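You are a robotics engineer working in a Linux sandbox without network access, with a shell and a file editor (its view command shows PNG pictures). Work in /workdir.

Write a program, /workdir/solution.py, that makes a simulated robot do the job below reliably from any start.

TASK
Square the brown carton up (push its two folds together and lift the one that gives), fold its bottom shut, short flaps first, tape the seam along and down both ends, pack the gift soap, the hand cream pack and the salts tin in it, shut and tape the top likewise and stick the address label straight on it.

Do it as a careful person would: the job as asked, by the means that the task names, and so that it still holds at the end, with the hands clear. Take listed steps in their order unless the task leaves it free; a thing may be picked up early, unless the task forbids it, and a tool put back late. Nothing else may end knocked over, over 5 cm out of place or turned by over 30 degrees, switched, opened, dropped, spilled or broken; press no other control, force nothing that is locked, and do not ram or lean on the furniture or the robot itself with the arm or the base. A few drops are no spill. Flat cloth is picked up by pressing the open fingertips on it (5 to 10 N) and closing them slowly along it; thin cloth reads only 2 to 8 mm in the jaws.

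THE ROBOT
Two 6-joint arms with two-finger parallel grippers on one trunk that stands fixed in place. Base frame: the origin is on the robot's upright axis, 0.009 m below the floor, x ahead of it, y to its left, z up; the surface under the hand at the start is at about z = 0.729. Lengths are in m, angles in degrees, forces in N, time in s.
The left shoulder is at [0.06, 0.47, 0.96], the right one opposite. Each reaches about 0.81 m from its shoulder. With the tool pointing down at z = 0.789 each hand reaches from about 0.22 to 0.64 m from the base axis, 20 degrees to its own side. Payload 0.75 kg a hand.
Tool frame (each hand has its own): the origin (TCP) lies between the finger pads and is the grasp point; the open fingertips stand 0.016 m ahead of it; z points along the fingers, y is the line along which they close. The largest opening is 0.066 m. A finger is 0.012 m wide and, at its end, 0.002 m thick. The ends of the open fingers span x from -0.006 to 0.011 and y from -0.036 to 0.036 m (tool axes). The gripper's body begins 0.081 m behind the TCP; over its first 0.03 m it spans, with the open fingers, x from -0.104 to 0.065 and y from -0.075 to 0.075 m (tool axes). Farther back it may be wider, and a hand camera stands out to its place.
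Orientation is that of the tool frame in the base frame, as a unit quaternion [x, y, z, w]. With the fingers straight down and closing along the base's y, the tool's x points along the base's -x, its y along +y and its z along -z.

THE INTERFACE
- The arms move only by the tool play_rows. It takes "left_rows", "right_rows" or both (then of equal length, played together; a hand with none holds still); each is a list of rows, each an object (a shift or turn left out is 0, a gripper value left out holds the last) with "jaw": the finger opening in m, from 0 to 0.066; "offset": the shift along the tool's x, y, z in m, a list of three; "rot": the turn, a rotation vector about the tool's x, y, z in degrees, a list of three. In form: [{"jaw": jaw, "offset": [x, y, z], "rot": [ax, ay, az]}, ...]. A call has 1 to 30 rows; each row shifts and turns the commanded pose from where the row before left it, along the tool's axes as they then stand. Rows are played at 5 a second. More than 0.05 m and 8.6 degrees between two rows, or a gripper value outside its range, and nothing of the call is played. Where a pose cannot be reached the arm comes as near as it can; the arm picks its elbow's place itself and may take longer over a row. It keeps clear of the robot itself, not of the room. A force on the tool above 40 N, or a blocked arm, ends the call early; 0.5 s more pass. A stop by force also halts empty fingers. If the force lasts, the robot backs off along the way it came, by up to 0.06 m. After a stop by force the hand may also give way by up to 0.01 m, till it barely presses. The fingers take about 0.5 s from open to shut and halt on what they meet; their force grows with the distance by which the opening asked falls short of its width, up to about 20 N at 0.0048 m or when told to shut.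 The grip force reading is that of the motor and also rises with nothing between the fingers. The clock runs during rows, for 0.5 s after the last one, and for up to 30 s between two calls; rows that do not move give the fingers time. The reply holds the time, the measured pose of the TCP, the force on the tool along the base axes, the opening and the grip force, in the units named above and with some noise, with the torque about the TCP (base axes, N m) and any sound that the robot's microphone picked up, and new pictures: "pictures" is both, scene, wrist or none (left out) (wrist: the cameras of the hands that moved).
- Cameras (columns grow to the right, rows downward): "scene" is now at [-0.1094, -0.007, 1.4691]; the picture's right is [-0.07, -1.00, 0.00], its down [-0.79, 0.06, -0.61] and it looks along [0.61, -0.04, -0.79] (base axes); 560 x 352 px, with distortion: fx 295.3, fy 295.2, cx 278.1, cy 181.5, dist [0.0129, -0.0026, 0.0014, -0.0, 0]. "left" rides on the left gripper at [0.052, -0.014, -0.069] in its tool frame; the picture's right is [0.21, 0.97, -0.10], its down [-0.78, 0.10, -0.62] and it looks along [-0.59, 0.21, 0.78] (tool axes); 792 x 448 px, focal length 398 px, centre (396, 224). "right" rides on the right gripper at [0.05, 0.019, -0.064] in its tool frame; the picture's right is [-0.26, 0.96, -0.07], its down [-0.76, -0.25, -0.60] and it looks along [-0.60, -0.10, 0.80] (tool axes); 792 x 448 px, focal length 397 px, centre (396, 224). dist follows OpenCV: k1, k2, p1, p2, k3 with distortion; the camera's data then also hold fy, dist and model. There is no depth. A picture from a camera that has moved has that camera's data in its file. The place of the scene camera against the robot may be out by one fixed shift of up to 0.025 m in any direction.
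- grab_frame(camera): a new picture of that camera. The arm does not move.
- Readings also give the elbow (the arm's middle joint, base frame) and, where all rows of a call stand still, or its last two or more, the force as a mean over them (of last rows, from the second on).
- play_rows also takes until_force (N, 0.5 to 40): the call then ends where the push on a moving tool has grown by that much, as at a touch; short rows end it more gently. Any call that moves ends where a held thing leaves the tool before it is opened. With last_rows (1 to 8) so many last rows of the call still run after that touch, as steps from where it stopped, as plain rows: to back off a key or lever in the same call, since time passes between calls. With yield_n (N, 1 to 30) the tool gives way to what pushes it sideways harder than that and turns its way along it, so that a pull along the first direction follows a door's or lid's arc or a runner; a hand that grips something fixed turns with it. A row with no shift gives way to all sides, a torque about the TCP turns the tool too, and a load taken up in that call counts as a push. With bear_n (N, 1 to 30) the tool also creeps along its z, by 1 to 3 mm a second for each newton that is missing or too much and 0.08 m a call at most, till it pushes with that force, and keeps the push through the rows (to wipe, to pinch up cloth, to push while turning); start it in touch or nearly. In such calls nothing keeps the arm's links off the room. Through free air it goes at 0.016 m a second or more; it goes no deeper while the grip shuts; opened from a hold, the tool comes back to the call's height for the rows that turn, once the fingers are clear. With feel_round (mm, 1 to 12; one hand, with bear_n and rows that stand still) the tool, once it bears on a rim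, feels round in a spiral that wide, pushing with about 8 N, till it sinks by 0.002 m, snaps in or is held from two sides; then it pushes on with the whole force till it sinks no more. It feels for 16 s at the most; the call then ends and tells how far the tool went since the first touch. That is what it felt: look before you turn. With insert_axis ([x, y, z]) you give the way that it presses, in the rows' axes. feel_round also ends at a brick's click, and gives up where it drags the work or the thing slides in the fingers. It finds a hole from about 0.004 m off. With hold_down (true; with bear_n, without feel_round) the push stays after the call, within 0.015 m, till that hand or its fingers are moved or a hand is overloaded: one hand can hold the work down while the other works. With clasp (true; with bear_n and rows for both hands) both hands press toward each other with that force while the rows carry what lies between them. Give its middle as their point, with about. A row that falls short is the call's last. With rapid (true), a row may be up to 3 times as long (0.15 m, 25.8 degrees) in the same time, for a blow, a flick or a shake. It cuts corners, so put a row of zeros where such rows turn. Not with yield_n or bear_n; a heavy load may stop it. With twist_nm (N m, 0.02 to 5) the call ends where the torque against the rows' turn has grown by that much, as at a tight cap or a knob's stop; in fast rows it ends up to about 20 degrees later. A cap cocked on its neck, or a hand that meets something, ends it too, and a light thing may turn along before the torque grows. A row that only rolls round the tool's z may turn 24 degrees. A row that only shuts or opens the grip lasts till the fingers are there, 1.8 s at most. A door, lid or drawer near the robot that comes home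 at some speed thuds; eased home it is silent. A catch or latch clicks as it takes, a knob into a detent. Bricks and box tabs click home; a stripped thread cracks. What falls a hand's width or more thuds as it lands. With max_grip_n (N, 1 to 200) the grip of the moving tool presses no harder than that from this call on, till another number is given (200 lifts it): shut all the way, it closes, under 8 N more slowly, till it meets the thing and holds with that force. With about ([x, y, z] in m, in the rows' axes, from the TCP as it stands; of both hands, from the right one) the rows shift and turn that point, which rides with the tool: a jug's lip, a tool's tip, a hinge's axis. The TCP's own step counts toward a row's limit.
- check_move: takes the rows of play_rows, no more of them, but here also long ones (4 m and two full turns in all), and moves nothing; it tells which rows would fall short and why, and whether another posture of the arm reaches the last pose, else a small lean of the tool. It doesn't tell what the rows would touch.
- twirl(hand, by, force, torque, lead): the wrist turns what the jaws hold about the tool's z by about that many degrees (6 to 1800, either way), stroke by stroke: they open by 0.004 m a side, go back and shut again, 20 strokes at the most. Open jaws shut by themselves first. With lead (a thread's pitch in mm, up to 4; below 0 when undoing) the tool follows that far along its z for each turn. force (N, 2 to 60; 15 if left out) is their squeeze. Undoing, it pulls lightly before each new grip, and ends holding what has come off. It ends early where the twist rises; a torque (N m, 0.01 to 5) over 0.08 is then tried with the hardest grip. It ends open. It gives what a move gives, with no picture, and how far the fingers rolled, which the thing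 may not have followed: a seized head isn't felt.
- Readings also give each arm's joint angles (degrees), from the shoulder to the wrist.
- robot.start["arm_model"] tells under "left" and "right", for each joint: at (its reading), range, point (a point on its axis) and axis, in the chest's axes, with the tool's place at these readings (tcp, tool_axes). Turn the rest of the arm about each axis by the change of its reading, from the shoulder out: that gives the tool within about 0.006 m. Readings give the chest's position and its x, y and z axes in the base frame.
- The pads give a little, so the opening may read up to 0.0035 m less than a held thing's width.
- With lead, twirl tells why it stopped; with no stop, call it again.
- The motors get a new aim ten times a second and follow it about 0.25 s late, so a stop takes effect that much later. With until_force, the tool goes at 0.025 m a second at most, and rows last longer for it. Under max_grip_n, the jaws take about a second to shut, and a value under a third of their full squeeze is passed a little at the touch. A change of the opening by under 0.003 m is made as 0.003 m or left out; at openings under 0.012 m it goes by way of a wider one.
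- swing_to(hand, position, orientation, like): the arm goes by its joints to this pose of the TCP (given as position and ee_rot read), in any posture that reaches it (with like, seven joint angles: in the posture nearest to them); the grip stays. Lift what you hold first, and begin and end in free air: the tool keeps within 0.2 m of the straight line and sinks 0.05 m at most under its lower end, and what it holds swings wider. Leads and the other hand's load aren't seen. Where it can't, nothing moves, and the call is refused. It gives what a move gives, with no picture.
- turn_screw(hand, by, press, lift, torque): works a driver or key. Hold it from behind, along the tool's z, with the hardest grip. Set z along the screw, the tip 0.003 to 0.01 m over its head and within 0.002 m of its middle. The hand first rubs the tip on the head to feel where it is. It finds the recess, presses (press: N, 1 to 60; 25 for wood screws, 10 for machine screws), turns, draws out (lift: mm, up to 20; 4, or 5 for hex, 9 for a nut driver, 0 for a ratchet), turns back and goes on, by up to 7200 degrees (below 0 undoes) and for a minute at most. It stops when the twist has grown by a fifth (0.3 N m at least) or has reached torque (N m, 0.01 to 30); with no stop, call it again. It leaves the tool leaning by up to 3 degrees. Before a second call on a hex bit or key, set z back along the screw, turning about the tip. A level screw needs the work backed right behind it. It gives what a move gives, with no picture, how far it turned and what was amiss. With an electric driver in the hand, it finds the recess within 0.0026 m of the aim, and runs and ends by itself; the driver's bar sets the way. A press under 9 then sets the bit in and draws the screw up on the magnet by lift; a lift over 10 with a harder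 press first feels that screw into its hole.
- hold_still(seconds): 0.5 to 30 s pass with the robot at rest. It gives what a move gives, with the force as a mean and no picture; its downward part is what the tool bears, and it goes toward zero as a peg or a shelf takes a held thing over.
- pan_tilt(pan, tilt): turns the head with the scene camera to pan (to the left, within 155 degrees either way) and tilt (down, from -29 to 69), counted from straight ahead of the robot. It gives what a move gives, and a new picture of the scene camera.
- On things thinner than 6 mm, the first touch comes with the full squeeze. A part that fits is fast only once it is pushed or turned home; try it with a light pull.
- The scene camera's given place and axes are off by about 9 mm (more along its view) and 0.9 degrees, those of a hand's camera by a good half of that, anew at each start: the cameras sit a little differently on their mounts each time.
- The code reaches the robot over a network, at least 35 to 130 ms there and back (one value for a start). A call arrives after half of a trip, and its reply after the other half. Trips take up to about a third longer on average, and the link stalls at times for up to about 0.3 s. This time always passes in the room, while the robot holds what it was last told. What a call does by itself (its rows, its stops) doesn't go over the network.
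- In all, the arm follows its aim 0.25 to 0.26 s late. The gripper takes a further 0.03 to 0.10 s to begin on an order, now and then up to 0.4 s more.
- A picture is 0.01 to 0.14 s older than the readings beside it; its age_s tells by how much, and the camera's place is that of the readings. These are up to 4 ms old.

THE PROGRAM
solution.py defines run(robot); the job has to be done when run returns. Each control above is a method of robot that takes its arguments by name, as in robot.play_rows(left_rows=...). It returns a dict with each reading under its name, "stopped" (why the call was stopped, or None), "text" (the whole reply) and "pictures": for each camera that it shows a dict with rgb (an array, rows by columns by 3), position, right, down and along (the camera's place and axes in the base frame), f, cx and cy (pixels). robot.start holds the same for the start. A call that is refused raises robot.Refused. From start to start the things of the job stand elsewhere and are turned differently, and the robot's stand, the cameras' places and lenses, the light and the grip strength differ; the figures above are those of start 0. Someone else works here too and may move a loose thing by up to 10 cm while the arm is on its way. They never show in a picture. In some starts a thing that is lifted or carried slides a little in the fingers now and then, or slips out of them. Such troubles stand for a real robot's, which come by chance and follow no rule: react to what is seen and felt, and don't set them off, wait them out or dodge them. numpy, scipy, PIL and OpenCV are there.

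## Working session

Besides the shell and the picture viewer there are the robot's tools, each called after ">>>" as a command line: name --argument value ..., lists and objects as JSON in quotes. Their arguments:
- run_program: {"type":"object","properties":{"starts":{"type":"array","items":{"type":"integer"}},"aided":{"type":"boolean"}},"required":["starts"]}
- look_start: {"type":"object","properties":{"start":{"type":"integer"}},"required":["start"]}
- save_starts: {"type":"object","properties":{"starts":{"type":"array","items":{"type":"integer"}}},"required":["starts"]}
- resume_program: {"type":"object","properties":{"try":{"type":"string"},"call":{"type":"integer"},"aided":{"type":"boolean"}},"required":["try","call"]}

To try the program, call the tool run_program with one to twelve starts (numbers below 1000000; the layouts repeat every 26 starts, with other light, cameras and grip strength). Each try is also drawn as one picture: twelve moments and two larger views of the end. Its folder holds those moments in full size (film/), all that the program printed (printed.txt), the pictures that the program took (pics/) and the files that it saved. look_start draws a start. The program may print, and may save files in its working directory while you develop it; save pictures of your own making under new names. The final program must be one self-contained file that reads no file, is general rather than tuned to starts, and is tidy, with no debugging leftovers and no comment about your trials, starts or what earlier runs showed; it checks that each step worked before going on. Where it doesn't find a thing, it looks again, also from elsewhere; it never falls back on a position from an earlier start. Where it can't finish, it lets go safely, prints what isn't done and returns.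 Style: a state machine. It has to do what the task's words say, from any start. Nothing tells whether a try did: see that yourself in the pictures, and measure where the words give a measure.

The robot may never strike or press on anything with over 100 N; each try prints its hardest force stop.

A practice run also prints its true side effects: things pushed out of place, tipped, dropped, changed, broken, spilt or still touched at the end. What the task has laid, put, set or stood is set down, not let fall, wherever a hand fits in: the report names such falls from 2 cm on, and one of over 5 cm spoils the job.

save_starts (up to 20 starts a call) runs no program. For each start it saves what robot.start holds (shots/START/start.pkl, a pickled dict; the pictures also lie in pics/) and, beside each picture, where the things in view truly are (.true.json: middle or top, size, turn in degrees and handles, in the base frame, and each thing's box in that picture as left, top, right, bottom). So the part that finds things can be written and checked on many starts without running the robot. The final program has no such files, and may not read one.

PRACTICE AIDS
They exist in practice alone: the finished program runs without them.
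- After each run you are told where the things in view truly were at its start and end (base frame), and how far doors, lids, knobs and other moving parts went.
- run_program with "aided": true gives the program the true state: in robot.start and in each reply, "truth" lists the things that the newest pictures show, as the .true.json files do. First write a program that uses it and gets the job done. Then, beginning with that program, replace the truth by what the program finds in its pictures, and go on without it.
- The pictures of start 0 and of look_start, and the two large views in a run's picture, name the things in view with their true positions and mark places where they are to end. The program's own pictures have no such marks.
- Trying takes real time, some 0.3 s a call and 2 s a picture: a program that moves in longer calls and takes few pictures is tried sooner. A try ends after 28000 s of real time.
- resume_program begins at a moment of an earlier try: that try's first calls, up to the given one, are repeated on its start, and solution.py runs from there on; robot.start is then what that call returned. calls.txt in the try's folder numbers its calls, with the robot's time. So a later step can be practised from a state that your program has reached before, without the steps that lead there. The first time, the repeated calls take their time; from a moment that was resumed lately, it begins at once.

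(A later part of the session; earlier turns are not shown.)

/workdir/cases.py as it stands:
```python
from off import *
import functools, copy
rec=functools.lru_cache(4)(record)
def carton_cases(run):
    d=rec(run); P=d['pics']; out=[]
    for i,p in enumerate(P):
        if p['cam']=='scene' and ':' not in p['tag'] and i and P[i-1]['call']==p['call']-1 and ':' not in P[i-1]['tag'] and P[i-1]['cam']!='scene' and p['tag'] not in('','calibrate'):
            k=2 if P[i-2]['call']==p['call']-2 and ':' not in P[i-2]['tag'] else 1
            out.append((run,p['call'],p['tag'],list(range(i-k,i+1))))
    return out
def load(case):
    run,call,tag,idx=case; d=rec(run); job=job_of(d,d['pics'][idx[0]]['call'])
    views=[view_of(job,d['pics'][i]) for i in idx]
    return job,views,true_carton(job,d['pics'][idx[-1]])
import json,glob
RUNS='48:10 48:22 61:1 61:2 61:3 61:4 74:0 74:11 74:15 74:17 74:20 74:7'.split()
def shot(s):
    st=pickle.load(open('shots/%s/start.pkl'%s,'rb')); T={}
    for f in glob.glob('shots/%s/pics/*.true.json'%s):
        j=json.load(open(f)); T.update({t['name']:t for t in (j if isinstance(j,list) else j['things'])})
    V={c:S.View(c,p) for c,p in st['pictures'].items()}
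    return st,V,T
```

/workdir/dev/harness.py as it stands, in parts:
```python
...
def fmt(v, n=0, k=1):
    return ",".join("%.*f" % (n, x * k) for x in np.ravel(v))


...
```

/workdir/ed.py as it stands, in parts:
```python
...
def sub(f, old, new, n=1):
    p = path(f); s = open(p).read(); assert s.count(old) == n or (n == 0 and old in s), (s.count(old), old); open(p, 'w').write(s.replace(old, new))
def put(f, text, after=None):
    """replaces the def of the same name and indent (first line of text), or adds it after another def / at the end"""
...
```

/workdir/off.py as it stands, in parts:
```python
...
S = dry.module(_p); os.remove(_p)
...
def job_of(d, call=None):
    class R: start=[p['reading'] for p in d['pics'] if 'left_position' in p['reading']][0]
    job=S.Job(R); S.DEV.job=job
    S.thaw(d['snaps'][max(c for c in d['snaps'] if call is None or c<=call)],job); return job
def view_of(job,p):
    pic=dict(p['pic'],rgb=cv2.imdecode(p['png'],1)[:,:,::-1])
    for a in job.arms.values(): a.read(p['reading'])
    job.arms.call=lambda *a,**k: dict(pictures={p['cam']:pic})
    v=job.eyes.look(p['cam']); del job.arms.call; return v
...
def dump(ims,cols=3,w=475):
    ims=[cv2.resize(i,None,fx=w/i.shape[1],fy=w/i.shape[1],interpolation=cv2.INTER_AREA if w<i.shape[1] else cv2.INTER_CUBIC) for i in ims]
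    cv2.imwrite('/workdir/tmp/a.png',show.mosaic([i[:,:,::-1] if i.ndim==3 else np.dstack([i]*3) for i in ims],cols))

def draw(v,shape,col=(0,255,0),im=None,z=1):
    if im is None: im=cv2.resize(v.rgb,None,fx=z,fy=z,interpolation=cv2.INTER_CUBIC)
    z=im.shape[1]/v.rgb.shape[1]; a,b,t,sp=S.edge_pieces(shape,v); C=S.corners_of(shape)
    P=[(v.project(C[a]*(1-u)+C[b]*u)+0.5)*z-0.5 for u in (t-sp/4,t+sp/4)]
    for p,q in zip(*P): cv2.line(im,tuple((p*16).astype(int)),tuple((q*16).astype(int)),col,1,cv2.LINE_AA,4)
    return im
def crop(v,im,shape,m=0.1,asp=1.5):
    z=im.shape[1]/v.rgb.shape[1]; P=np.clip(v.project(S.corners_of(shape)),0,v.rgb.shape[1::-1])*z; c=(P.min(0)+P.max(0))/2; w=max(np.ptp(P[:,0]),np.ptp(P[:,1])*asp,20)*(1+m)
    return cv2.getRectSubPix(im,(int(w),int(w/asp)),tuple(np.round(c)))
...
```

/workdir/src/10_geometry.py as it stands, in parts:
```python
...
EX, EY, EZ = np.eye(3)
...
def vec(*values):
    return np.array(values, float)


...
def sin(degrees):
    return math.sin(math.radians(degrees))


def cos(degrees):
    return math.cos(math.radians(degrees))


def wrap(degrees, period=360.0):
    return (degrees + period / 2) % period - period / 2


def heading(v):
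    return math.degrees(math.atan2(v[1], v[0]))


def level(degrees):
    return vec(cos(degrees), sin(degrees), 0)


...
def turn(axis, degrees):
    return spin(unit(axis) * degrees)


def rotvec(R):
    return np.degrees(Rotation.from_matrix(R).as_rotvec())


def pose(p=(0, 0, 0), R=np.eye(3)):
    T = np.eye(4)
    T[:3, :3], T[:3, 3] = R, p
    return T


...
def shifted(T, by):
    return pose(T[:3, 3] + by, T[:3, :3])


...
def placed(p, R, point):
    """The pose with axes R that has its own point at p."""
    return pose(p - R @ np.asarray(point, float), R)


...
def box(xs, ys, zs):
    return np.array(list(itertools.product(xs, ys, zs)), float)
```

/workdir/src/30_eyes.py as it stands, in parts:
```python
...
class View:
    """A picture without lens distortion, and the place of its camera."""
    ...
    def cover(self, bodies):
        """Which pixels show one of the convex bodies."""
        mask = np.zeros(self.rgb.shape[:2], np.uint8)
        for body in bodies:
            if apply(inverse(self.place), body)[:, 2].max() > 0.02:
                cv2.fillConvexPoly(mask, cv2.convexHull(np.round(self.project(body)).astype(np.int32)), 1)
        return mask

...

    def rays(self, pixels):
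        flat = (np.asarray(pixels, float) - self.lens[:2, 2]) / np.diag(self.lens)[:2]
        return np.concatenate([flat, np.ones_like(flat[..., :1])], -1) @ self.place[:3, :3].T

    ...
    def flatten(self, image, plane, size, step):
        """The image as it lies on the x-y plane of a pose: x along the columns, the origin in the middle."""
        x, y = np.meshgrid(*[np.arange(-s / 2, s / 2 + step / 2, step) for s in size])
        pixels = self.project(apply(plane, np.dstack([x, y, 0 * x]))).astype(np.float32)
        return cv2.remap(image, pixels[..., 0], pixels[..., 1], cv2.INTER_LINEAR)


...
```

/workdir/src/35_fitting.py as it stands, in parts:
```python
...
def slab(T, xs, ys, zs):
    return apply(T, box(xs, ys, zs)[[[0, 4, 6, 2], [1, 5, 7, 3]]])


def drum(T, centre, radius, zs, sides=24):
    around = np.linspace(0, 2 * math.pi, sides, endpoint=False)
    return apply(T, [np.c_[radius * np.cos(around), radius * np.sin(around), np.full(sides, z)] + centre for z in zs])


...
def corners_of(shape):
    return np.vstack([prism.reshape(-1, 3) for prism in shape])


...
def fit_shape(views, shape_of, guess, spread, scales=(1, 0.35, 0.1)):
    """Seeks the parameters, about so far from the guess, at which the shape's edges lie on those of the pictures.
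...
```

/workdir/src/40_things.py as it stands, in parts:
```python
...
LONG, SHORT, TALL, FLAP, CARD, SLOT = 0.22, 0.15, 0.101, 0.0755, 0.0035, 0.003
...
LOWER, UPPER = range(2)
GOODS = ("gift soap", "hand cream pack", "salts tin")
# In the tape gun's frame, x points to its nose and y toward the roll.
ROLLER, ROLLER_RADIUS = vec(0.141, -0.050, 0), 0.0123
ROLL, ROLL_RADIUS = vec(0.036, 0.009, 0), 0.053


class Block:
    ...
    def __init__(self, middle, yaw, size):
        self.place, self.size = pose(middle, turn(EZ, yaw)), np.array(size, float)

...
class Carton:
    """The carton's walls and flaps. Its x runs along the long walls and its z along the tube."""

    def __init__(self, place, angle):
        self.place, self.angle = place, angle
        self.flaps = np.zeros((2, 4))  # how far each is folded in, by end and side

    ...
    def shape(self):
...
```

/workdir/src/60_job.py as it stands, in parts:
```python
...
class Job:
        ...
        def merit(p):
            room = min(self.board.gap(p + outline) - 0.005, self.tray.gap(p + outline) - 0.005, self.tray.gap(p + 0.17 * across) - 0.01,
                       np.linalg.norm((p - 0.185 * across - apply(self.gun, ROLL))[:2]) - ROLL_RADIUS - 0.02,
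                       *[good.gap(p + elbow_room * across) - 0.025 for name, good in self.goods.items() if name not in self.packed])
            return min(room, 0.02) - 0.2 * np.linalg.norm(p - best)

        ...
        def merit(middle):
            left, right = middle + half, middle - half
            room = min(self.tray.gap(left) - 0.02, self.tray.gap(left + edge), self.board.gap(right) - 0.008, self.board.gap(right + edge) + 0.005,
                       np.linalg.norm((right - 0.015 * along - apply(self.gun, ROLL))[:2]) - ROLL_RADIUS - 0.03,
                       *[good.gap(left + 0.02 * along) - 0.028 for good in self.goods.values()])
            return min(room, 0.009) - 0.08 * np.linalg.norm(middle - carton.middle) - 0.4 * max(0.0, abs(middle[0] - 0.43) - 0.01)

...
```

View /workdir/tmp/a.png

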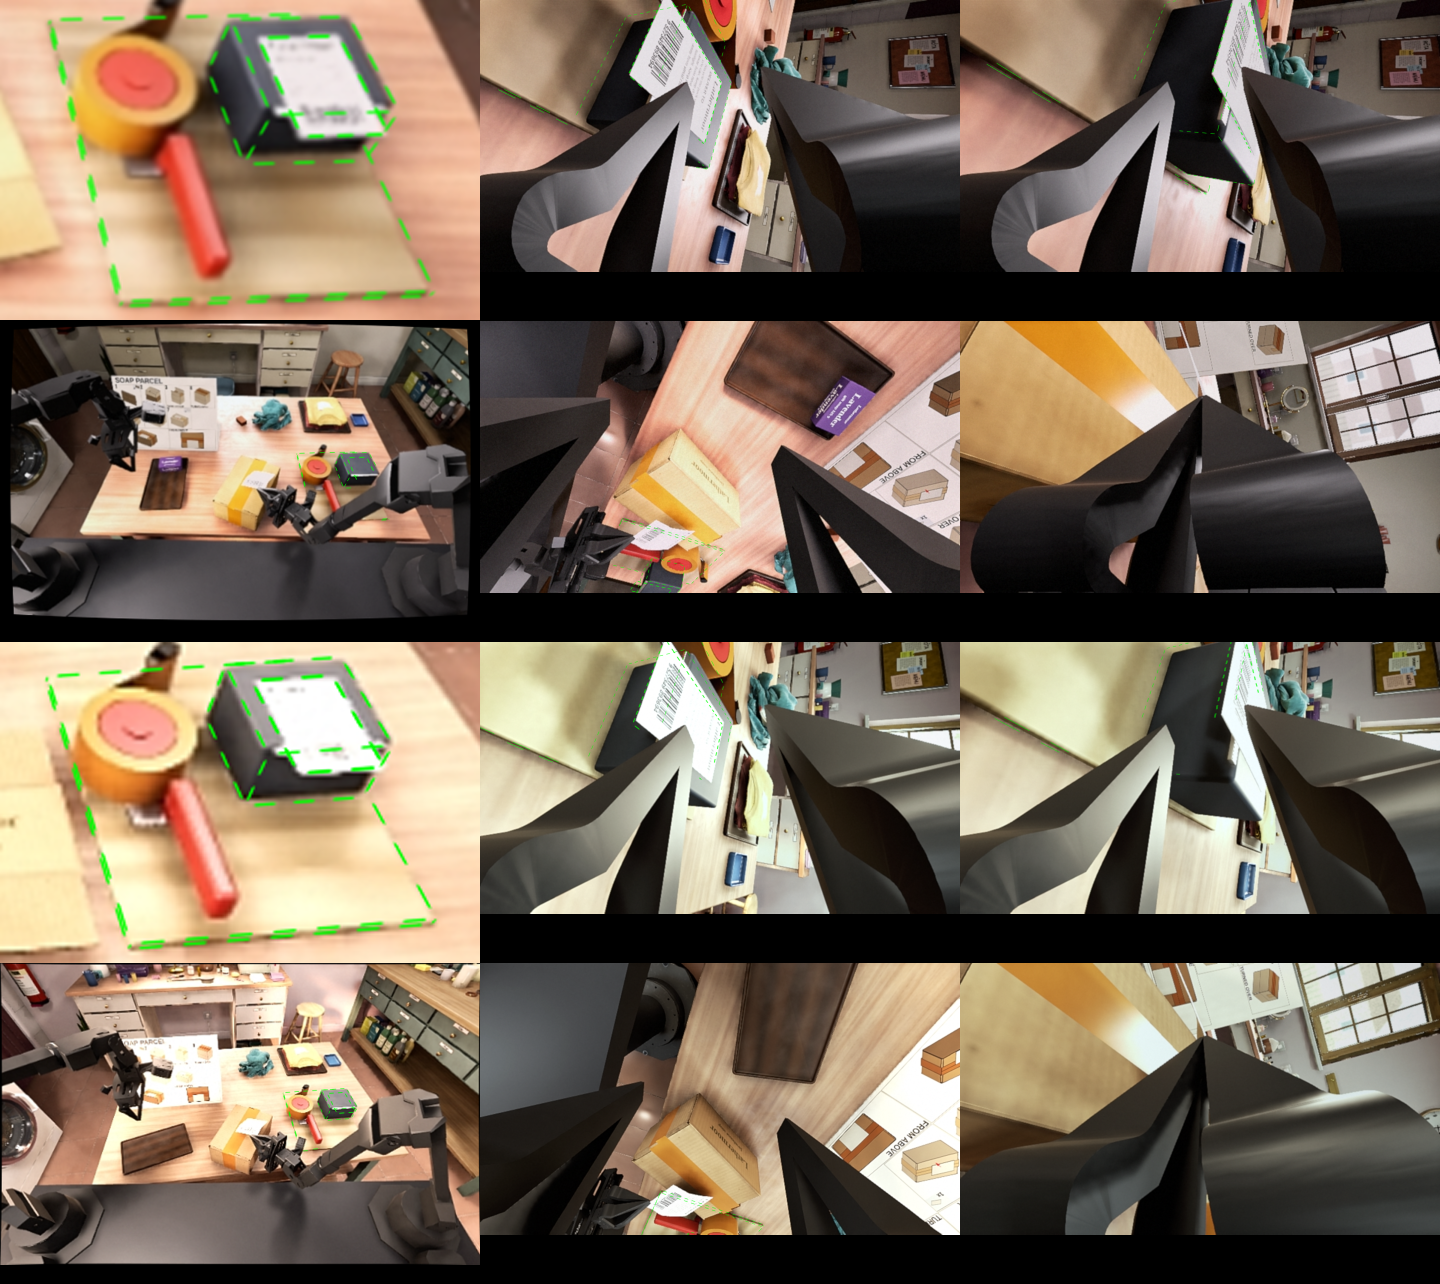

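```bash
cd /workdir && ./py - <<'E'
from ed import *
sub(30,'''    def rays(self, pixels):''','''    def tint(self, hue, width):
        """How strongly each pixel has a hue."""
        h, s, v = cv2.split(cv2.cvtColor(self.rgb.astype(np.float32), cv2.COLOR_RGB2HSV))
        return s * v / (v + 40) * np.clip(2 - 2 * np.abs(wrap(h - hue)) / width, 0, 1)

    def darkness(self):
        return 1 - np.minimum(self.rgb.mean(2, dtype=np.float32) / 160, 1)

    def rays(self, pixels):''')
sub(40,'''GOODS = ("gift soap", "hand cream pack", "salts tin")
''','''SOAP, CREAM, TIN = "gift soap", "hand cream pack", "salts tin"
USUAL_SIZE = {SOAP: (0.084, 0.052, 0.032), CREAM: (0.1, 0.036, 0.034), TIN: (0.052, 0.052, 0.045)}
HUE = {SOAP: (278, 55), CREAM: (52, 22), TIN: (175, 55), "gun": (0, 28)}
BOARD_SIZE, TRAY_SIZE, LABEL_SIZE = vec(0.33, 0.27, 0.008), vec(0.16, 0.26, 0.012), vec(0.114, 0.076, 0.0005)
GUN_ON_BOARD, LABEL_ON_BOARD = pose((-0.002, 0.075, 0.033)), pose((0.0055, -0.07, 0.079))
''')
sub(40,'''ROLL, ROLL_RADIUS = vec(0.036, 0.009, 0), 0.053
''','''ROLL, ROLL_RADIUS = vec(0.036, 0.009, 0), 0.0543
HANDLE, HANDLE_SIZE = vec(-0.0875, -0.018, -0.002), vec(0.13, 0.021, 0.029)
''')
sub(35,'''def drum(''','''def brick(T, size):
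    return slab(T, *np.outer(size, (-0.5, 0.5)))


def drum(''')
E
cat > src/45_finding.py <<'E'
def gun_shape(T):
    return [brick(T @ pose(HANDLE), HANDLE_SIZE), drum(T, ROLLER, ROLLER_RADIUS, (-0.0243, 0.0262), 12),
            drum(T, ROLL, ROLL_RADIUS, (-0.0234, 0.0248)), drum(T, ROLL, 0.0375, (0.02, 0.025)), drum(T, ROLL, 0.0142, (0.02, 0.0285), 12)]


def board_shape(T):
    return [brick(T, BOARD_SIZE), slab(T, (-0.025, 0.0895), (-0.129, -0.011), (0.004, 0.077)), brick(T @ LABEL_ON_BOARD, LABEL_SIZE)]


def good_shape(name, foot, size, lying=False):
    T = foot @ pose(size[2] / 2 * EZ)
    if name != TIN:
        return [brick(T, size)]
    if lying:
        return [drum(T @ pose(R=turn(EX, 90)), 0, size[2] / 2, (-size[1] / 2, size[1] / 2))]
    return [drum(T, 0, size[0] / 2, (-size[2] / 2, size[2] / 2))]


# ---------------------------------------------------------------- finding the things

def from_above(views, image_of, plane, size, step):
    """The mean of the views' images on a plane, and where any of them shows it."""
    clear = [view.flatten(np.float32(view.hidden == 0), plane, size, step) for view in views]
    total = sum(view.flatten(image_of(view), plane, size, step) * part for view, part in zip(views, clear))
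    return total / (sum(clear) + 1e-6), np.float32(sum(clear) > 0.5)


def patches(views, image_of, size, z, xs, ys, count=3):
    """The poses of the level rectangles of a size in which the images stand out most from what is round them."""
    step, middle, extent = 0.003, vec(np.mean(xs), np.mean(ys), z), vec(np.ptp(xs), np.ptp(ys))
    image, seen = from_above(views, image_of, pose(middle), extent, step)
    reach = int((np.hypot(*size[:2]) / 2 + 0.02) / step)
    y, x = np.mgrid[-reach:reach + 1, -reach:reach + 1] * step
    yaws, scores, found = range(-90, 90, 10), [], []
    for yaw in yaws:
        beyond = np.maximum(np.abs(x * cos(yaw) + y * sin(yaw)) - size[0] / 2, np.abs(y * cos(yaw) - x * sin(yaw)) - size[1] / 2)
        kernels = [np.float32(zone / zone.sum()) for zone in (beyond < 0, (beyond > 0.002) & (beyond < 0.015))]
        inside, outside = (cv2.filter2D(image, -1, k, borderType=0) / (cv2.filter2D(seen, -1, k, borderType=0) + doubt) for k, doubt in zip(kernels, (0.3, 0.01)))
        scores.append(inside - outside)
    scores, (rows, columns) = np.array(scores), np.indices(image.shape)
    for _ in range(count):
        k, row, column = np.unravel_index(scores.argmax(), scores.shape)
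        if scores.max() > 0.05:
            found.append((pose(middle + vec(*(vec(column, row) * step - extent / 2), 0), turn(EZ, yaws[k])), scores.max()))
        scores[:, np.hypot(rows - row, columns - column) * step < 0.04] = 0
    return [T for T, score in found if score > 0.6 * found[0][1]]


def locate(views, shape_of, places, spread, rest=()):
    """The best fit of a thing that is shifted (x, y, z) and turned (about z) from one of the places: pose, other parameters, support."""
    best = None, vec(*rest), 0.0
    for place in places:
        moved = lambda x: pose(place[:3, 3] + x[:3], turn(EZ, x[3]) @ place[:3, :3])
        x, support = fit_shape(views, lambda x: shape_of(moved(x), *x[4:]), (0, 0, 0, 0, *rest), spread)
        if support > best[2]:
            best = moved(x), x[4:], support
    return best


def around(place, reach, yaws, step=0.04):
    shifts = [vec(x, y, 0) for x, y in itertools.product(np.arange(-4, 5) * step, repeat=2) if math.hypot(x, y) <= reach]
    return [pose(place[:3, 3] + shift, turn(EZ, yaw) @ place[:3, :3]) for shift in shifts for yaw in yaws]


def find_carton(views, like, places, rise=0.002):
    def carton(place, angle, *flaps):
        return Carton(place, angle, (like.flaps[LOWER], flaps))

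    give = 0.1 if like.angle < 20 else 4
    place, rest, support = locate(views, lambda *x: carton(*x).shape(), places, (0.014, 0.014, rise, 4, *[give] * 5), (like.angle, *like.flaps[UPPER]))
    return carton(place, *rest), support


def find_gun(views, table):
    handles = patches(views, lambda view: view.tint(*HUE["gun"]), HANDLE_SIZE, table + 0.045, (0.15, 0.7), (-0.6, 0))
    places = [T @ pose((0, 0, -0.01), turn(EZ, yaw)) @ pose(-HANDLE) for T in handles for yaw in (0, 180)]
    return locate(views, gun_shape, places, (0.01, 0.01, 0.002, 4))


def find_tray(views, table):
    places = patches(views, View.darkness, TRAY_SIZE, table + 0.006, (0.2, 0.7), (0.05, 0.68))
    return locate(views, lambda T, *size: [brick(T, (*size, TRAY_SIZE[2]))], places, (0.008, 0.008, 0.001, 4, 0.01, 0.015), TRAY_SIZE[:2])


def find_good(views, name, size, table, lying=False):
    """Seeks one of the goods that rests on a given face. Gives the pose of its foot, its size and the support."""
    tops = patches(views, lambda view: view.tint(*HUE[name]), size, table + 0.004 + size[2], (0.18, 0.72), (0.0, 0.68))
    return locate(views, lambda T, *size: good_shape(name, T, size, lying), [shifted(T, -size[2] * EZ) for T in tops],
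                  (0.005, 0.005, 0.002, 6, *(0.04 * vec(*size))), size)


E
./py - <<'E'
from ed import *
sub(40,'''    def __init__(self, place, angle):
        self.place, self.angle = place, angle
        self.flaps = np.zeros((2, 4))  #''','''    def __init__(self, place, angle, flaps=np.zeros((2, 4))):
        self.place, self.angle = place, angle
        self.flaps = np.array(flaps, float)  #''')
E
cat > t4.py <<'E'
from cases import *
import time
def err(P,t,per,dy=0,dz=0):
    return 'NONE' if P is None else S.fmt(P[:3,3]-t['centre']-off+dz*S.EZ,0,1e3)+'/%.0f'%S.wrap(S.heading(P[:,0])-t.get('yaw',0)+dy,per)
for r in RUNS:
    d=rec(r); job=job_of(d,75); t0=time.time()
    P=[p for p in d['pics'] if p['tag']=='calibrate'][1:]; T=P[-1]['truth']; V=[view_of(job,p) for p in P]
    if len(sys.argv)>1:
        c=carton_cases(r)
        if not c: continue
        V=load(c[0])[1]
    g=S.find_gun(V,job.table); off=g[0][:3,3]-T['red tape gun']['centre']; off[2]=job.bias[2]
    o=[r,'gun',err(g[0],T['red tape gun'],360),'%.2f'%g[2]]
    g=S.find_tray(V,job.table); o+=['tray',err(g[0],T['order tray'],180),S.fmt(g[1]-T['order tray']['size'][:2],0,1e3),'%.2f'%g[2]]
    for n,s in S.USUAL_SIZE.items():
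        g=S.find_good(V,n,s,job.table); o+=['|',err(g[0],T[n],180 if n!=S.TIN else .01,dz=g[1][2]-T[n]['size'][2]/2),S.fmt(g[1]-T[n]['size'],0,1e3),'%.2f'%g[2]]
    print(*o,'t%.0f'%(time.time()-t0))
E
./py t4.py; ./py t4.py 3
```

```text
48:10 gun 0,0,1/-1 0.80 tray 59,-43,-1/90 -13,-54 0.59 | 6,0,-1/-0 1,0,-1 0.94 | 7,0,-1/-1 1,1,-0 0.88 | 8,0,-1/0 1,2,-2 0.93 t4
48:22 gun 0,0,0/-0 0.84 tray 2,-2,-0/-0 -8,-6 0.87 | 2,-0,-2/0 -0,0,-1 0.93 | 3,-0,-1/-0 1,1,-1 0.93 | 2,-1,-2/0 0,4,-1 0.87 t4
61:1 gun 0,0,-0/-1 0.83 tray -73,65,-0/-65 9,-42 0.40 | 21,7,2/86 -7,-3,1 0.49 | 1,-8,-2/-0 -15,1,-3 0.84 | 3,-1,-2/0 1,0,-3 0.91 t3
61:2 gun 0,0,0/-1 0.89 tray 6,-2,0/0 -9,-6 0.89 | 5,-1,0/-0 1,1,-1 0.90 | 6,-0,0/-1 -1,2,0 0.96 | 5,1,-0/0 -0,-1,-2 0.95 t3
61:3 gun 0,0,0/0 0.83 tray -2,-2,-1/0 -9,-10 0.90 | -1,-0,-2/-0 1,1,1 0.88 | -2,-1,-1/-1 1,1,-1 0.81 | -1,-0,-1/-0 1,-4,-2 0.93 t3
61:4 gun 0,0,0/0 0.86 tray -4,-0,0/1 -8,-6 0.92 | -3,-1,1/-0 0,0,-1 0.96 | -4,-0,0/-0 -1,1,-1 0.91 | -2,0,-1/-0 -0,-1,-2 0.86 t3
74:0 gun 0,0,0/-0 0.84 tray 8,-2,1/-0 -5,-6 0.93 | 7,1,0/-1 1,1,-1 0.91 | 7,-1,-0/-1 -0,1,-1 0.96 | 6,-1,0/-0 -0,4,-3 0.95 t3
74:11 gun 0,0,-0/1 0.87 tray -2,0,-1/-0 -8,-6 0.89 | 15,11,-1/89 -15,-3,-1 0.66 | -5,-1,-1/-1 7,1,-1 0.86 | -2,-5,2/-0 0,5,1 0.83 t4
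74:15 gun 0,0,1/-1 0.86 tray -146,276,3/66 -10,-14 0.57 | 5,-1,-0/-0 -0,-1,-0 0.83 | 3,-0,0/0 0,1,-1 0.91 | 3,0,1/0 2,4,-2 0.91 t3
74:17 gun 0,0,-1/0 0.81 tray -6,-3,-0/0 -10,-7 0.86 | -4,-1,-2/1 0,-0,-1 0.94 | -5,-1,-2/-0 -1,-0,-2 0.94 | -3,-4,0/-0 -0,0,0 0.81 t3
74:20 gun 0,0,0/0 0.81 tray 2,1,0/-0 -6,-6 0.85 | 1,1,-1/-0 1,-0,-1 0.93 | 2,0,0/-0 1,1,-0 0.96 | 1,1,-0/-0 0,-1,-2 0.89 t3
74:7 gun 0,0,-0/1 0.80 tray -4,-2,-0/0 -8,-10 0.83 | -16,-21,1/-89 -4,-2,0 0.51 | -5,-2,0/1 0,1,-0 0.93 | -5,-1,-1/0 -1,-4,-2 0.84 t3
48:10 gun 0,0,1/-1 0.81 tray -263,-146,-1/-29 7,-37 0.45 | 7,-0,-1/-0 1,1,-1 0.93 | 3,-1,-1/-1 11,1,1 0.82 | 10,1,-4/0 -0,2,-3 0.93 t1
48:22 gun 0,0,0/-1 0.85 tray 0,-2,-1/-0 -5,-5 0.87 | 2,-0,-1/0 0,0,-1 0.96 | -21,9,-2/-0 -9,1,-0 0.69 | -0,-3,-1/0 1,2,-2 0.75 t1
61:1 gun 0,0,0/-1 0.87 tray -51,31,-0/-66 3,-26 0.45 | 2,-4,1/-0 1,2,2 0.81 | -16,7,-3/7 5,-1,-1 0.74 | 4,-1,-1/0 1,1,-2 0.97 t2
61:2 gun 0,0,1/-1 0.88 tray 6,0,-0/0 -9,-6 0.89 | 3,1,-1/-0 6,0,-1 0.81 | 6,-3,-0/-1 6,2,0 0.88 | 6,1,-2/-0 1,-1,-3 0.93 t1
61:3 gun 0,0,-1/-0 0.88 tray -5,-6,0/0 -7,-13 0.90 | -0,-1,-2/-0 1,-1,2 0.84 | -2,-1,-0/0 1,0,0 0.88 | -1,-1,-2/0 1,-4,-2 0.95 t1
61:4 gun 0,0,0/0 0.88 tray -3,1,-0/1 -5,-6 0.95 | -3,-1,-0/-0 1,-0,-1 0.93 | -4,0,-1/0 0,2,0 0.95 | -1,1,-2/0 1,-1,-3 0.93 t2
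74:0 gun 0,0,1/-0 0.90 tray 8,0,0/-0 -8,-8 0.94 | 7,-0,1/-1 3,1,1 0.95 | 8,-1,1/-1 -2,1,1 0.95 | 8,-2,0/0 0,3,-3 0.94 t1
74:11 gun 0,0,0/0 0.88 tray -3,-1,0/-0 -6,-9 0.87 | -39,3,-1/84 -10,-1,-1 0.68 | -2,-2,-0/0 1,1,0 0.96 | -2,-5,1/0 1,5,1 0.76 t2
74:15 gun 0,0,0/-1 0.87 tray 4,-2,0/-0 -8,-7 0.88 | -30,-24,-3/89 -6,-2,1 0.73 | 4,0,-1/0 1,1,-1 0.86 | 4,0,-1/-0 2,4,-3 0.95 t1
74:17 gun 0,0,-0/-0 0.80 tray 119,292,0/36 -49,-4 0.62 | -3,-2,-1/1 -0,-1,0 0.97 | -4,-3,-3/0 -2,0,-2 0.97 | -1,-4,-2/-0 1,2,-1 0.92 t1
74:20 gun 0,0,0/-92 0.26 tray 219,171,-0/-0 -8,-7 0.81 | 220,172,-3/-1 1,-0,-1 0.96 | 220,170,-1/-0 2,1,-0 0.99 | 219,171,-1/-0 1,-0,-3 0.89 t1
74:7 gun 0,0,-1/1 0.89 tray -5,-1,-0/0 -8,-3 0.91 | -5,-0,-1/1 1,-0,1 0.92 | -6,-1,-2/1 2,1,0 0.93 | -4,2,-4/0 -2,-5,-1 0.88 t1
```

```bash
cd /workdir && ./py - <<'E'
from ed import *
put(45,'''def from_above(views, image_of, planes, size, step):
    """The mean of the views' images, each at its least over a stack of level planes, and where any view shows them."""
    clear = [view.flatten(np.float32(view.hidden == 0), planes[0], size, step) for view in views]
    images = [np.min([view.flatten(image, plane, size, step) for plane in planes], 0) for view, image in zip(views, map(image_of, views))]
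    return np.sum(np.multiply(images, clear), 0) / (sum(clear) + 1e-6), np.float32(sum(clear) > 0.5)
''')
put(45,'''def patches(views, image_of, size, middle, extent, count=8):
    """Poses of a level box, in a field round a middle, at which the images stand out most from what is round it."""
    step, border = 0.003, np.hypot(*size[:2]) / 2 + 0.02
    field, reach = vec(*extent) + 2 * border, int(border / step)
    image, seen = from_above(views, image_of, [pose(middle + share * size[2] * EZ) for share in (0.5, -0.3)], field, step)
    y, x = np.mgrid[-reach:reach + 1, -reach:reach + 1] * step
    yaws, scores, found = np.arange(-90, 90, 10), [], []
    for yaw in yaws:
        beyond = np.maximum(np.abs(x * cos(yaw) + y * sin(yaw)) - size[0] / 2, np.abs(y * cos(yaw) - x * sin(yaw)) - size[1] / 2)
        kernels = [np.float32(zone / zone.sum()) for zone in (beyond < 0, (beyond > 0.002) & (beyond < 0.015))]
        inside, outside = (cv2.filter2D(image, -1, k) / (cv2.filter2D(seen, -1, k) + doubt) for k, doubt in zip(kernels, (0.3, 0.01)))
        scores.append((inside - outside)[reach:-reach, reach:-reach])
    scores, (rows, columns) = np.array(scores), np.indices(scores[0].shape)
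    least = max(0.03, 0.5 * scores.max())
    while scores.max() > least and len(found) < count:
        k, row, column = np.unravel_index(scores.argmax(), scores.shape)
        found.append(pose(middle + vec(*((vec(column, row) + reach) * step - field / 2), 0), turn(EZ, yaws[k])))
        scores[(np.abs(wrap(yaws - yaws[k], 180)) < 25)[:, None, None] & (np.hypot(rows - row, columns - column) * step < 0.015)] = 0
    return found
''')
put(45,'''def find_gun(views, table):
    handles = patches(views, lambda view: view.tint(*HUE["gun"]), HANDLE_SIZE, vec(0.42, -0.3, table + 0.035), (0.55, 0.6), 4)
    return locate(views, gun_shape, [T @ pose(R=turn(EZ, yaw)) @ pose(-HANDLE) for T in handles for yaw in (0, 180)], (0.012, 0.012, 0.002, 4))
''')
put(45,'''def find_tray(views, near):
    places = patches(views, View.darkness, TRAY_SIZE, near, (0.12, 0.12))
    return locate(views, lambda T, *size: [brick(T, (*size, TRAY_SIZE[2]))], places, (0.01, 0.01, 0.001, 4, 0.01, 0.015), TRAY_SIZE[:2])
''')
put(45,'''def find_good(views, name, size, table, lying=False):
    """Seeks one of the goods that rests on a given face. Gives the pose of its foot, its size and the support."""
    rise = size[2] / 2 * EZ
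    places = patches(views, lambda view: view.tint(*HUE[name]), size, vec(0.45, 0.34, table + 0.004) + rise, (0.54, 0.68))
    return locate(views, lambda T, *size: good_shape(name, T, size, lying), [shifted(T, -rise) for T in places],
                  (0.006, 0.006, 0.002, 6, *(0.04 * vec(*size))), size)
''')
E
sed -i "s/g=S.find_tray(V,job.table)/g=S.find_tray(V,S.vec(*np.mean([T[n]['centre'] for n in S.USUAL_SIZE],0)[:2],job.table+.006))/" t4.py
cat > t4.py <<'E'
from cases import *
import time
for r in RUNS:
  d=rec(r); job=job_of(d,75); o=[r]
  P=[p for p in d['pics'] if p['tag']=='calibrate'][1:]; T=P[-1]['truth']; V3=load(carton_cases(r)[0])[1]
  for V in ([view_of(job,p) for p in P],V3,[view_of(job,P[0])]):
    def rep(g,t,per,tol=0.012):
        bad=g[0] is None or np.linalg.norm((g[0][:3,3]-t['centre'])[:2])>tol or abs(S.wrap(S.heading(g[0][:,0])-t.get('yaw',0),per))>4
        o.append(('X' if bad else '')+'%.0f'%(100*g[2]))
    t0=time.time()
    rep(S.find_gun(V,job.table),T['red tape gun'],360)
    rep(S.find_tray(V,S.vec(*np.mean([T[n]['centre'] for n in S.USUAL_SIZE],0)[:2],job.table+.006)),T['order tray'],180)
    for n,s in S.USUAL_SIZE.items(): rep(S.find_good(V,n,s,job.table),T[n],180 if n!=S.TIN else .01)
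    o.append('t%.0f |'%(time.time()-t0))
  print(*o)
E
./py t4.py
```

```text
48:10 81 90 95 90 93 t7 | 82 94 93 92 94 t2 | 88 90 X92 X99 99 t2 |
48:22 85 89 94 95 87 t6 | 86 88 96 95 88 t2 | 88 99 97 92 85 t2 |
61:1 84 83 73 92 94 t6 | 88 X45 X89 99 97 t2 | 89 X75 X93 99 96 t2 |
61:2 89 89 91 96 95 t6 | 89 89 84 98 94 t2 | 89 94 84 93 97 t2 |
61:3 84 91 88 83 93 t6 | 88 95 86 87 92 t2 | 88 93 85 X83 97 t2 |
61:4 86 92 95 92 83 t6 | 88 96 97 96 93 t2 | 86 95 92 99 97 t2 |
74:0 86 93 90 95 95 t6 | 90 96 97 95 94 t2 | 89 98 93 98 97 t2 |
74:11 86 92 95 89 84 t6 | 87 92 97 96 85 t2 | 90 89 X99 99 96 t2 |
74:15 87 82 81 91 93 t7 | 87 86 X80 89 95 t2 | 87 99 X92 99 99 t2 |
74:17 81 85 95 95 81 t6 | 81 91 96 96 92 t2 | 86 94 98 91 99 t2 |
74:20 85 85 92 96 89 t6 | 88 84 96 99 88 t2 | 88 92 98 99 94 t2 |
74:7 80 84 94 95 86 t7 | 88 93 95 93 93 t2 | 89 96 99 99 99 t2 |
```

```bash
cd /workdir && ./py - <<'E'
from cases import *
ims=[]
for r in ('61:1','74:15'):
    job,V,_=load(carton_cases(r)[0]); n=S.SOAP
    g=S.find_good(V,n,S.USUAL_SIZE[n],job.table); sh=S.good_shape(n,g[0],g[1])
    for v in V:
        ims.append(crop(v,draw(v,sh,z=3),sh,1.2)); ims.append(crop(v,np.dstack([cv2.resize(np.uint8(np.clip(v.tint(*S.HUE[n])*400,0,255)),None,fx=3,fy=3)]*3),sh,1.2))
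dump(ims,6,260)
E
```

```text
(no output)
```

View /workdir/tmp/a.png

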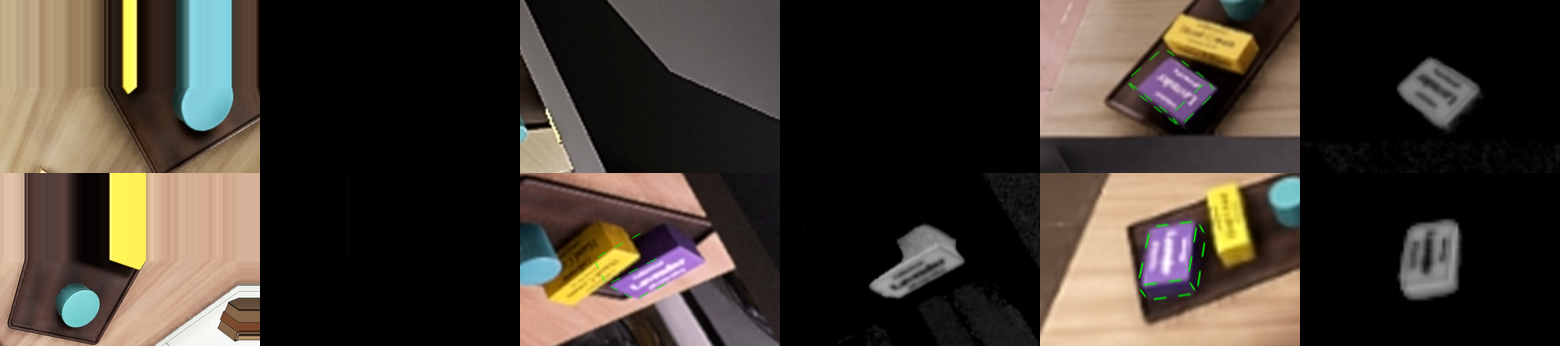

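```bash
cd /workdir && ./py - <<'E'
from ed import *
put(45,'''def locate(views, shape_of, places, spread, rest=(), merit=lambda shape: 1.0):
    """The best fit of a thing that is shifted (x, y, z) and turned (about z) from one of the places: pose, other parameters, support."""
    best = None, vec(*rest), 0.0
    for place in places:
        moved = lambda x: pose(place[:3, 3] + x[:3], turn(EZ, x[3]) @ place[:3, :3])
        shape = lambda x: shape_of(moved(x), *x[4:])
        x, support = fit_shape(views, shape, (0, 0, 0, 0, *rest), spread)
        best = max(best, (moved(x), x[4:], support * merit(shape(x))), key=lambda fit: fit[2])
    return best
''')
put(45,'''def filling(views, images, shape):
    """How well the bright parts of the images fill the shape's outline and no more, from 0 to 1."""
    total, area = 0.0, 1.0
    for view, image in zip(views, images):
        inside = view.cover([corners_of(shape)]) > view.hidden
        near = view.cover([(corners_of(shape)[:, None] + box(*[(-0.015, 0.015)] * 3)).reshape(-1, 3)]) > view.hidden
        total += image[inside].sum() / math.sqrt((image[near] ** 2 + 0.03 ** 2).sum() + 1e-9)
        area += math.sqrt(inside.sum())
    return total / area
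''','locate')
put(45,'''def find_good(views, name, size, table, lying=False):
    """Seeks one of the goods that rests on a given face. Gives the pose of its foot, its size and the support."""
    rise, tints = size[2] / 2 * EZ, [view.tint(*HUE[name]) for view in views]
    places = patches(views, tints, size, vec(0.45, 0.34, table + 0.004) + rise, (0.54, 0.68))
    return locate(views, lambda T, *size: good_shape(name, T, size, lying), [shifted(T, -rise) for T in places],
                  (0.005, 0.005, 0.002, 6, *(0.04 * vec(*size))), size, lambda shape: filling(views, tints, shape) ** 2)
''')
sub(45,"def from_above(views, image_of,","def from_above(views, images,")
sub(45,"zip(views, map(image_of, views))","zip(views, images)")
sub(45,"def patches(views, image_of,","def patches(views, images,")
sub(45,"from_above(views, image_of,","from_above(views, images,")
sub(45,'lambda view: view.tint(*HUE["gun"])','[view.tint(*HUE["gun"]) for view in views]')
sub(45,'View.darkness','[view.darkness() for view in views]')
E
./py t4.py
```

```text
48:10 81 90 79 73 71 t7 | 82 94 78 74 69 t2 | 88 90 74 X75 X72 t2 |
48:22 85 89 79 86 47 t6 | 86 88 82 84 32 t2 | 88 99 76 78 43 t2 |
61:1 84 83 32 77 81 t6 | 88 X45 X62 82 85 t2 | 89 X75 69 80 69 t2 |
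61:2 89 89 77 79 78 t6 | 89 89 66 82 78 t2 | 89 94 56 76 71 t2 |
61:3 84 91 59 48 81 t6 | 88 95 65 67 81 t2 | 88 93 63 X57 71 t2 |
61:4 86 92 83 76 61 t6 | 88 96 82 82 65 t2 | 86 95 71 77 69 t2 |
74:0 86 93 69 74 82 t6 | 90 96 69 80 79 t2 | 89 98 72 73 66 t2 |
74:11 86 92 84 57 32 t6 | 87 92 81 70 33 t2 | 90 89 X71 75 57 t2 |
74:15 87 82 57 78 78 t7 | 87 86 X48 76 82 t2 | 87 99 64 X82 67 t2 |
74:17 81 85 73 78 28 t6 | 81 91 78 78 41 t2 | 86 94 72 68 53 t2 |
74:20 85 85 74 84 71 t6 | 88 84 77 88 71 t2 | 88 92 71 82 56 t2 |
74:7 80 84 78 82 64 t7 | 88 93 76 80 64 t2 | 89 96 70 78 62 t2 |
```

```bash
cd /workdir && ./py - <<'E'
from cases import *
ims=[]
for r,n in (('61:1',S.SOAP),('74:11',S.TIN),('74:17',S.TIN),('61:3',S.CREAM)):
    d=rec(r); job=job_of(d,75); P=[p for p in d['pics'] if p['tag']=='calibrate'][1:]; V=[view_of(job,p) for p in P]
    g=S.find_good(V,n,S.USUAL_SIZE[n],job.table); sh=S.good_shape(n,g[0],g[1]); print(g[1],P[-1]['truth'][n]['size'],{tuple(p['truth'][n]['centre']) for p in P})
    for v in sorted(V,key=lambda v:-(v.cover([S.corners_of(sh)])>v.hidden).sum())[:3]:
        ims.append(crop(v,draw(v,sh,z=2),sh,.6)); ims.append(crop(v,np.dstack([cv2.resize(np.uint8(np.clip(v.tint(*S.HUE[n])*400,0,255)),None,fx=2,fy=2)]*3),sh,.6))
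dump(ims,6,260)
E
```

```text
[0.0862 0.0543 0.0294] [0.086, 0.053, 0.031] {(0.273, 0.364, 0.741)}
[0.048  0.0527 0.0451] [0.048, 0.048, 0.044] {(0.41, 0.491, 0.744)}
[0.0511 0.0515 0.0431] [0.051, 0.051, 0.042] {(0.319, 0.411, 0.743)}
[0.098  0.0355 0.0326] [0.097, 0.035, 0.033] {(0.502, 0.371, 0.746)}
```

View /workdir/tmp/a.png

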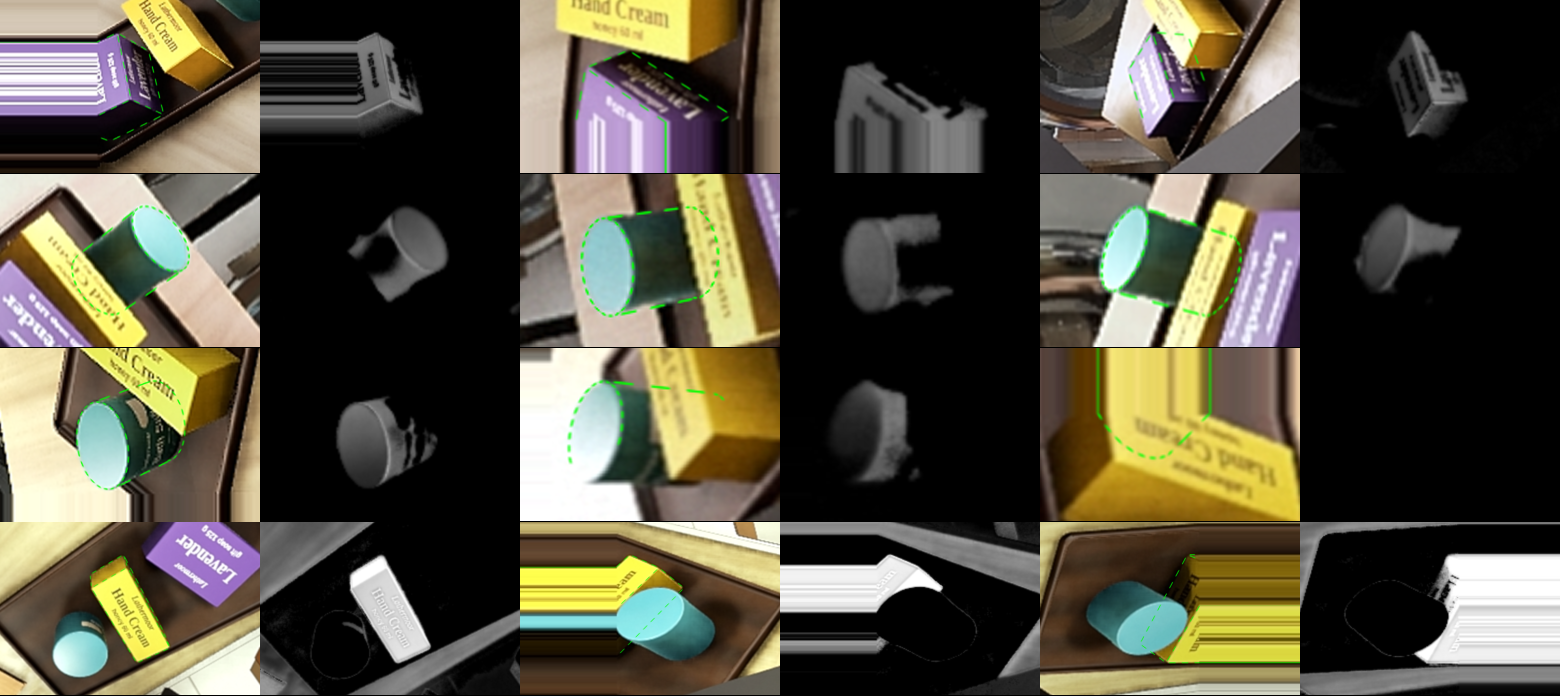

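```bash
cd /workdir && ./py - <<'E'
from ed import *
put(45,'''def find_flat_carton(views, table):
    """Seeks the flat carton by the dark slots between its flaps."""
    flat = Carton(pose(R=turn(EZ, 90) @ turn(EX, 90)), 2.0)
    slots = patches(views, [view.darkness() for view in views], (FLAP, 0.006, 0), vec(0.44, 0, table + 0.01), (0.48, 0.44), 6)
    places = [T @ flat.place @ pose((SHORT / 2 - LONG / 2, -0.005, end * (TALL + FLAP) / 2)) for T in slots for end in (-1, 1)]
    return find_carton(views, flat, places, 0.006)
''','find_carton')
E
./py - <<'E'
from cases import *
import time
for r in RUNS:
  job,V3,T=load(carton_cases(r)[0]); d=rec(r); o=[r]
  P=[p for p in d['pics'] if p['tag']=='calibrate'][1:]
  for V in ([view_of(job,p) for p in P],V3):
    t=time.time(); C,s=S.find_flat_carton(V,0.721); o+=[S.fmt((C.middle-T.middle)[:2],1,1e3),'z%.1f'%(1e3*(C.middle[2]-job.table)),S.fmt(S.rotvec(C.place[:3,:3]@T.place[:3,:3].T),1),'%.2f t%.0f |'%(s,time.time()-t)]
  print(*o)
rng=np.random.default_rng(0); R={}
for r in ('74:7','74:15','74:20','74:3'):
  for c in carton_cases(r):
    job,V,T=load(c); k='flat' if T.angle<20 else 'shut' if T.flaps[1,1]>50 else 'open'
    C0,s0=S.find_carton(V,T,[T.place]); R.setdefault(k+' right',[]).append(s0)
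    for dist in (0.02,0.03,0.05,0.08):
        C,s=S.find_carton(V,T,[S.placed(T.middle+dist*S.level(rng.uniform(0,360)),S.turn(S.EZ,rng.normal(0,5)),T.middle)@T.place])
        bad=np.linalg.norm(C.middle-C0.middle)>0.004
        if bad: R.setdefault(k+' wrong',[]).append(s)
        R.setdefault('bad%s'%dist,[]).append(float(bad))
for k,v in sorted(R.items()): print(k,len(v),'%.2f'%np.mean(v),S.fmt(np.percentile(v,[0,10,50,90,100]),2))
E
```

```text
48:10 0.6,-6.0 z6.7 -0.0,0.0,-0.4 0.65 t11 | -50.5,-221.3 z7.3 -0.0,0.0,-1.7 0.46 t2 |
48:22 3.4,-0.1 z6.4 -0.1,-0.0,-0.2 0.69 t11 | 3.3,-0.1 z6.0 -0.1,-0.0,-0.1 0.78 t2 |
61:1 -1.0,-1.9 z6.3 -0.1,0.0,-0.4 0.75 t10 | -1.6,-2.1 z5.8 -0.1,0.0,-0.4 0.78 t2 |
61:2 1.5,-4.2 z6.4 0.1,-0.0,-0.6 0.67 t10 | -72.0,-217.0 z13.2 0.1,-0.0,-0.6 0.36 t1 |
61:3 0.8,0.6 z6.6 -0.1,-0.0,0.1 0.61 t10 | 0.7,0.7 z5.5 -0.1,-0.0,-0.1 0.70 t2 |
61:4 -0.7,0.6 z6.8 0.1,-0.0,0.3 0.68 t10 | -0.3,0.3 z5.3 0.1,-0.0,0.7 0.79 t2 |
74:0 -1.2,-4.3 z6.4 -0.1,0.0,-0.5 0.69 t9 | -1.0,-5.1 z6.2 -0.1,0.0,-0.5 0.77 t1 |
74:11 -7.7,-0.2 z6.2 0.0,-0.0,0.3 0.67 t10 | -8.0,0.6 z5.6 0.0,-0.0,0.5 0.75 t2 |
74:15 -85.3,-7.9 z5.5 0.2,0.2,88.3 0.31 t10 | -7.7,-223.4 z5.3 0.2,-0.0,0.4 0.39 t2 |
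74:17 -2.3,2.2 z5.9 -0.1,0.0,0.5 0.71 t11 | -2.8,1.4 z5.0 -0.1,0.0,0.5 0.77 t2 |
74:20 5.1,-1.7 z6.7 -0.0,0.0,-0.2 0.60 t11 | -242.8,138.2 z13.9 -0.0,0.0,-104.0 0.27 t2 |
74:7 5.2,0.6 z6.8 -0.1,-0.0,0.1 0.60 t11 | 4.8,0.2 z5.4 -0.1,-0.0,0.1 0.72 t2 |
bad0.02 82 0.00 0.00,0.00,0.00,0.00,0.00
bad0.03 82 0.00 0.00,0.00,0.00,0.00,0.00
bad0.05 82 0.33 0.00,0.00,0.00,1.00,1.00
bad0.08 82 0.95 0.00,1.00,1.00,1.00,1.00
flat right 14 0.71 0.66,0.67,0.71,0.74,0.77
flat wrong 21 0.38 0.21,0.30,0.40,0.46,0.52
open right 44 0.77 0.67,0.70,0.77,0.82,0.85
open wrong 46 0.40 0.20,0.28,0.41,0.49,0.66
shut right 24 0.65 0.56,0.58,0.65,0.71,0.72
shut wrong 38 0.35 0.17,0.29,0.36,0.42,0.50
```

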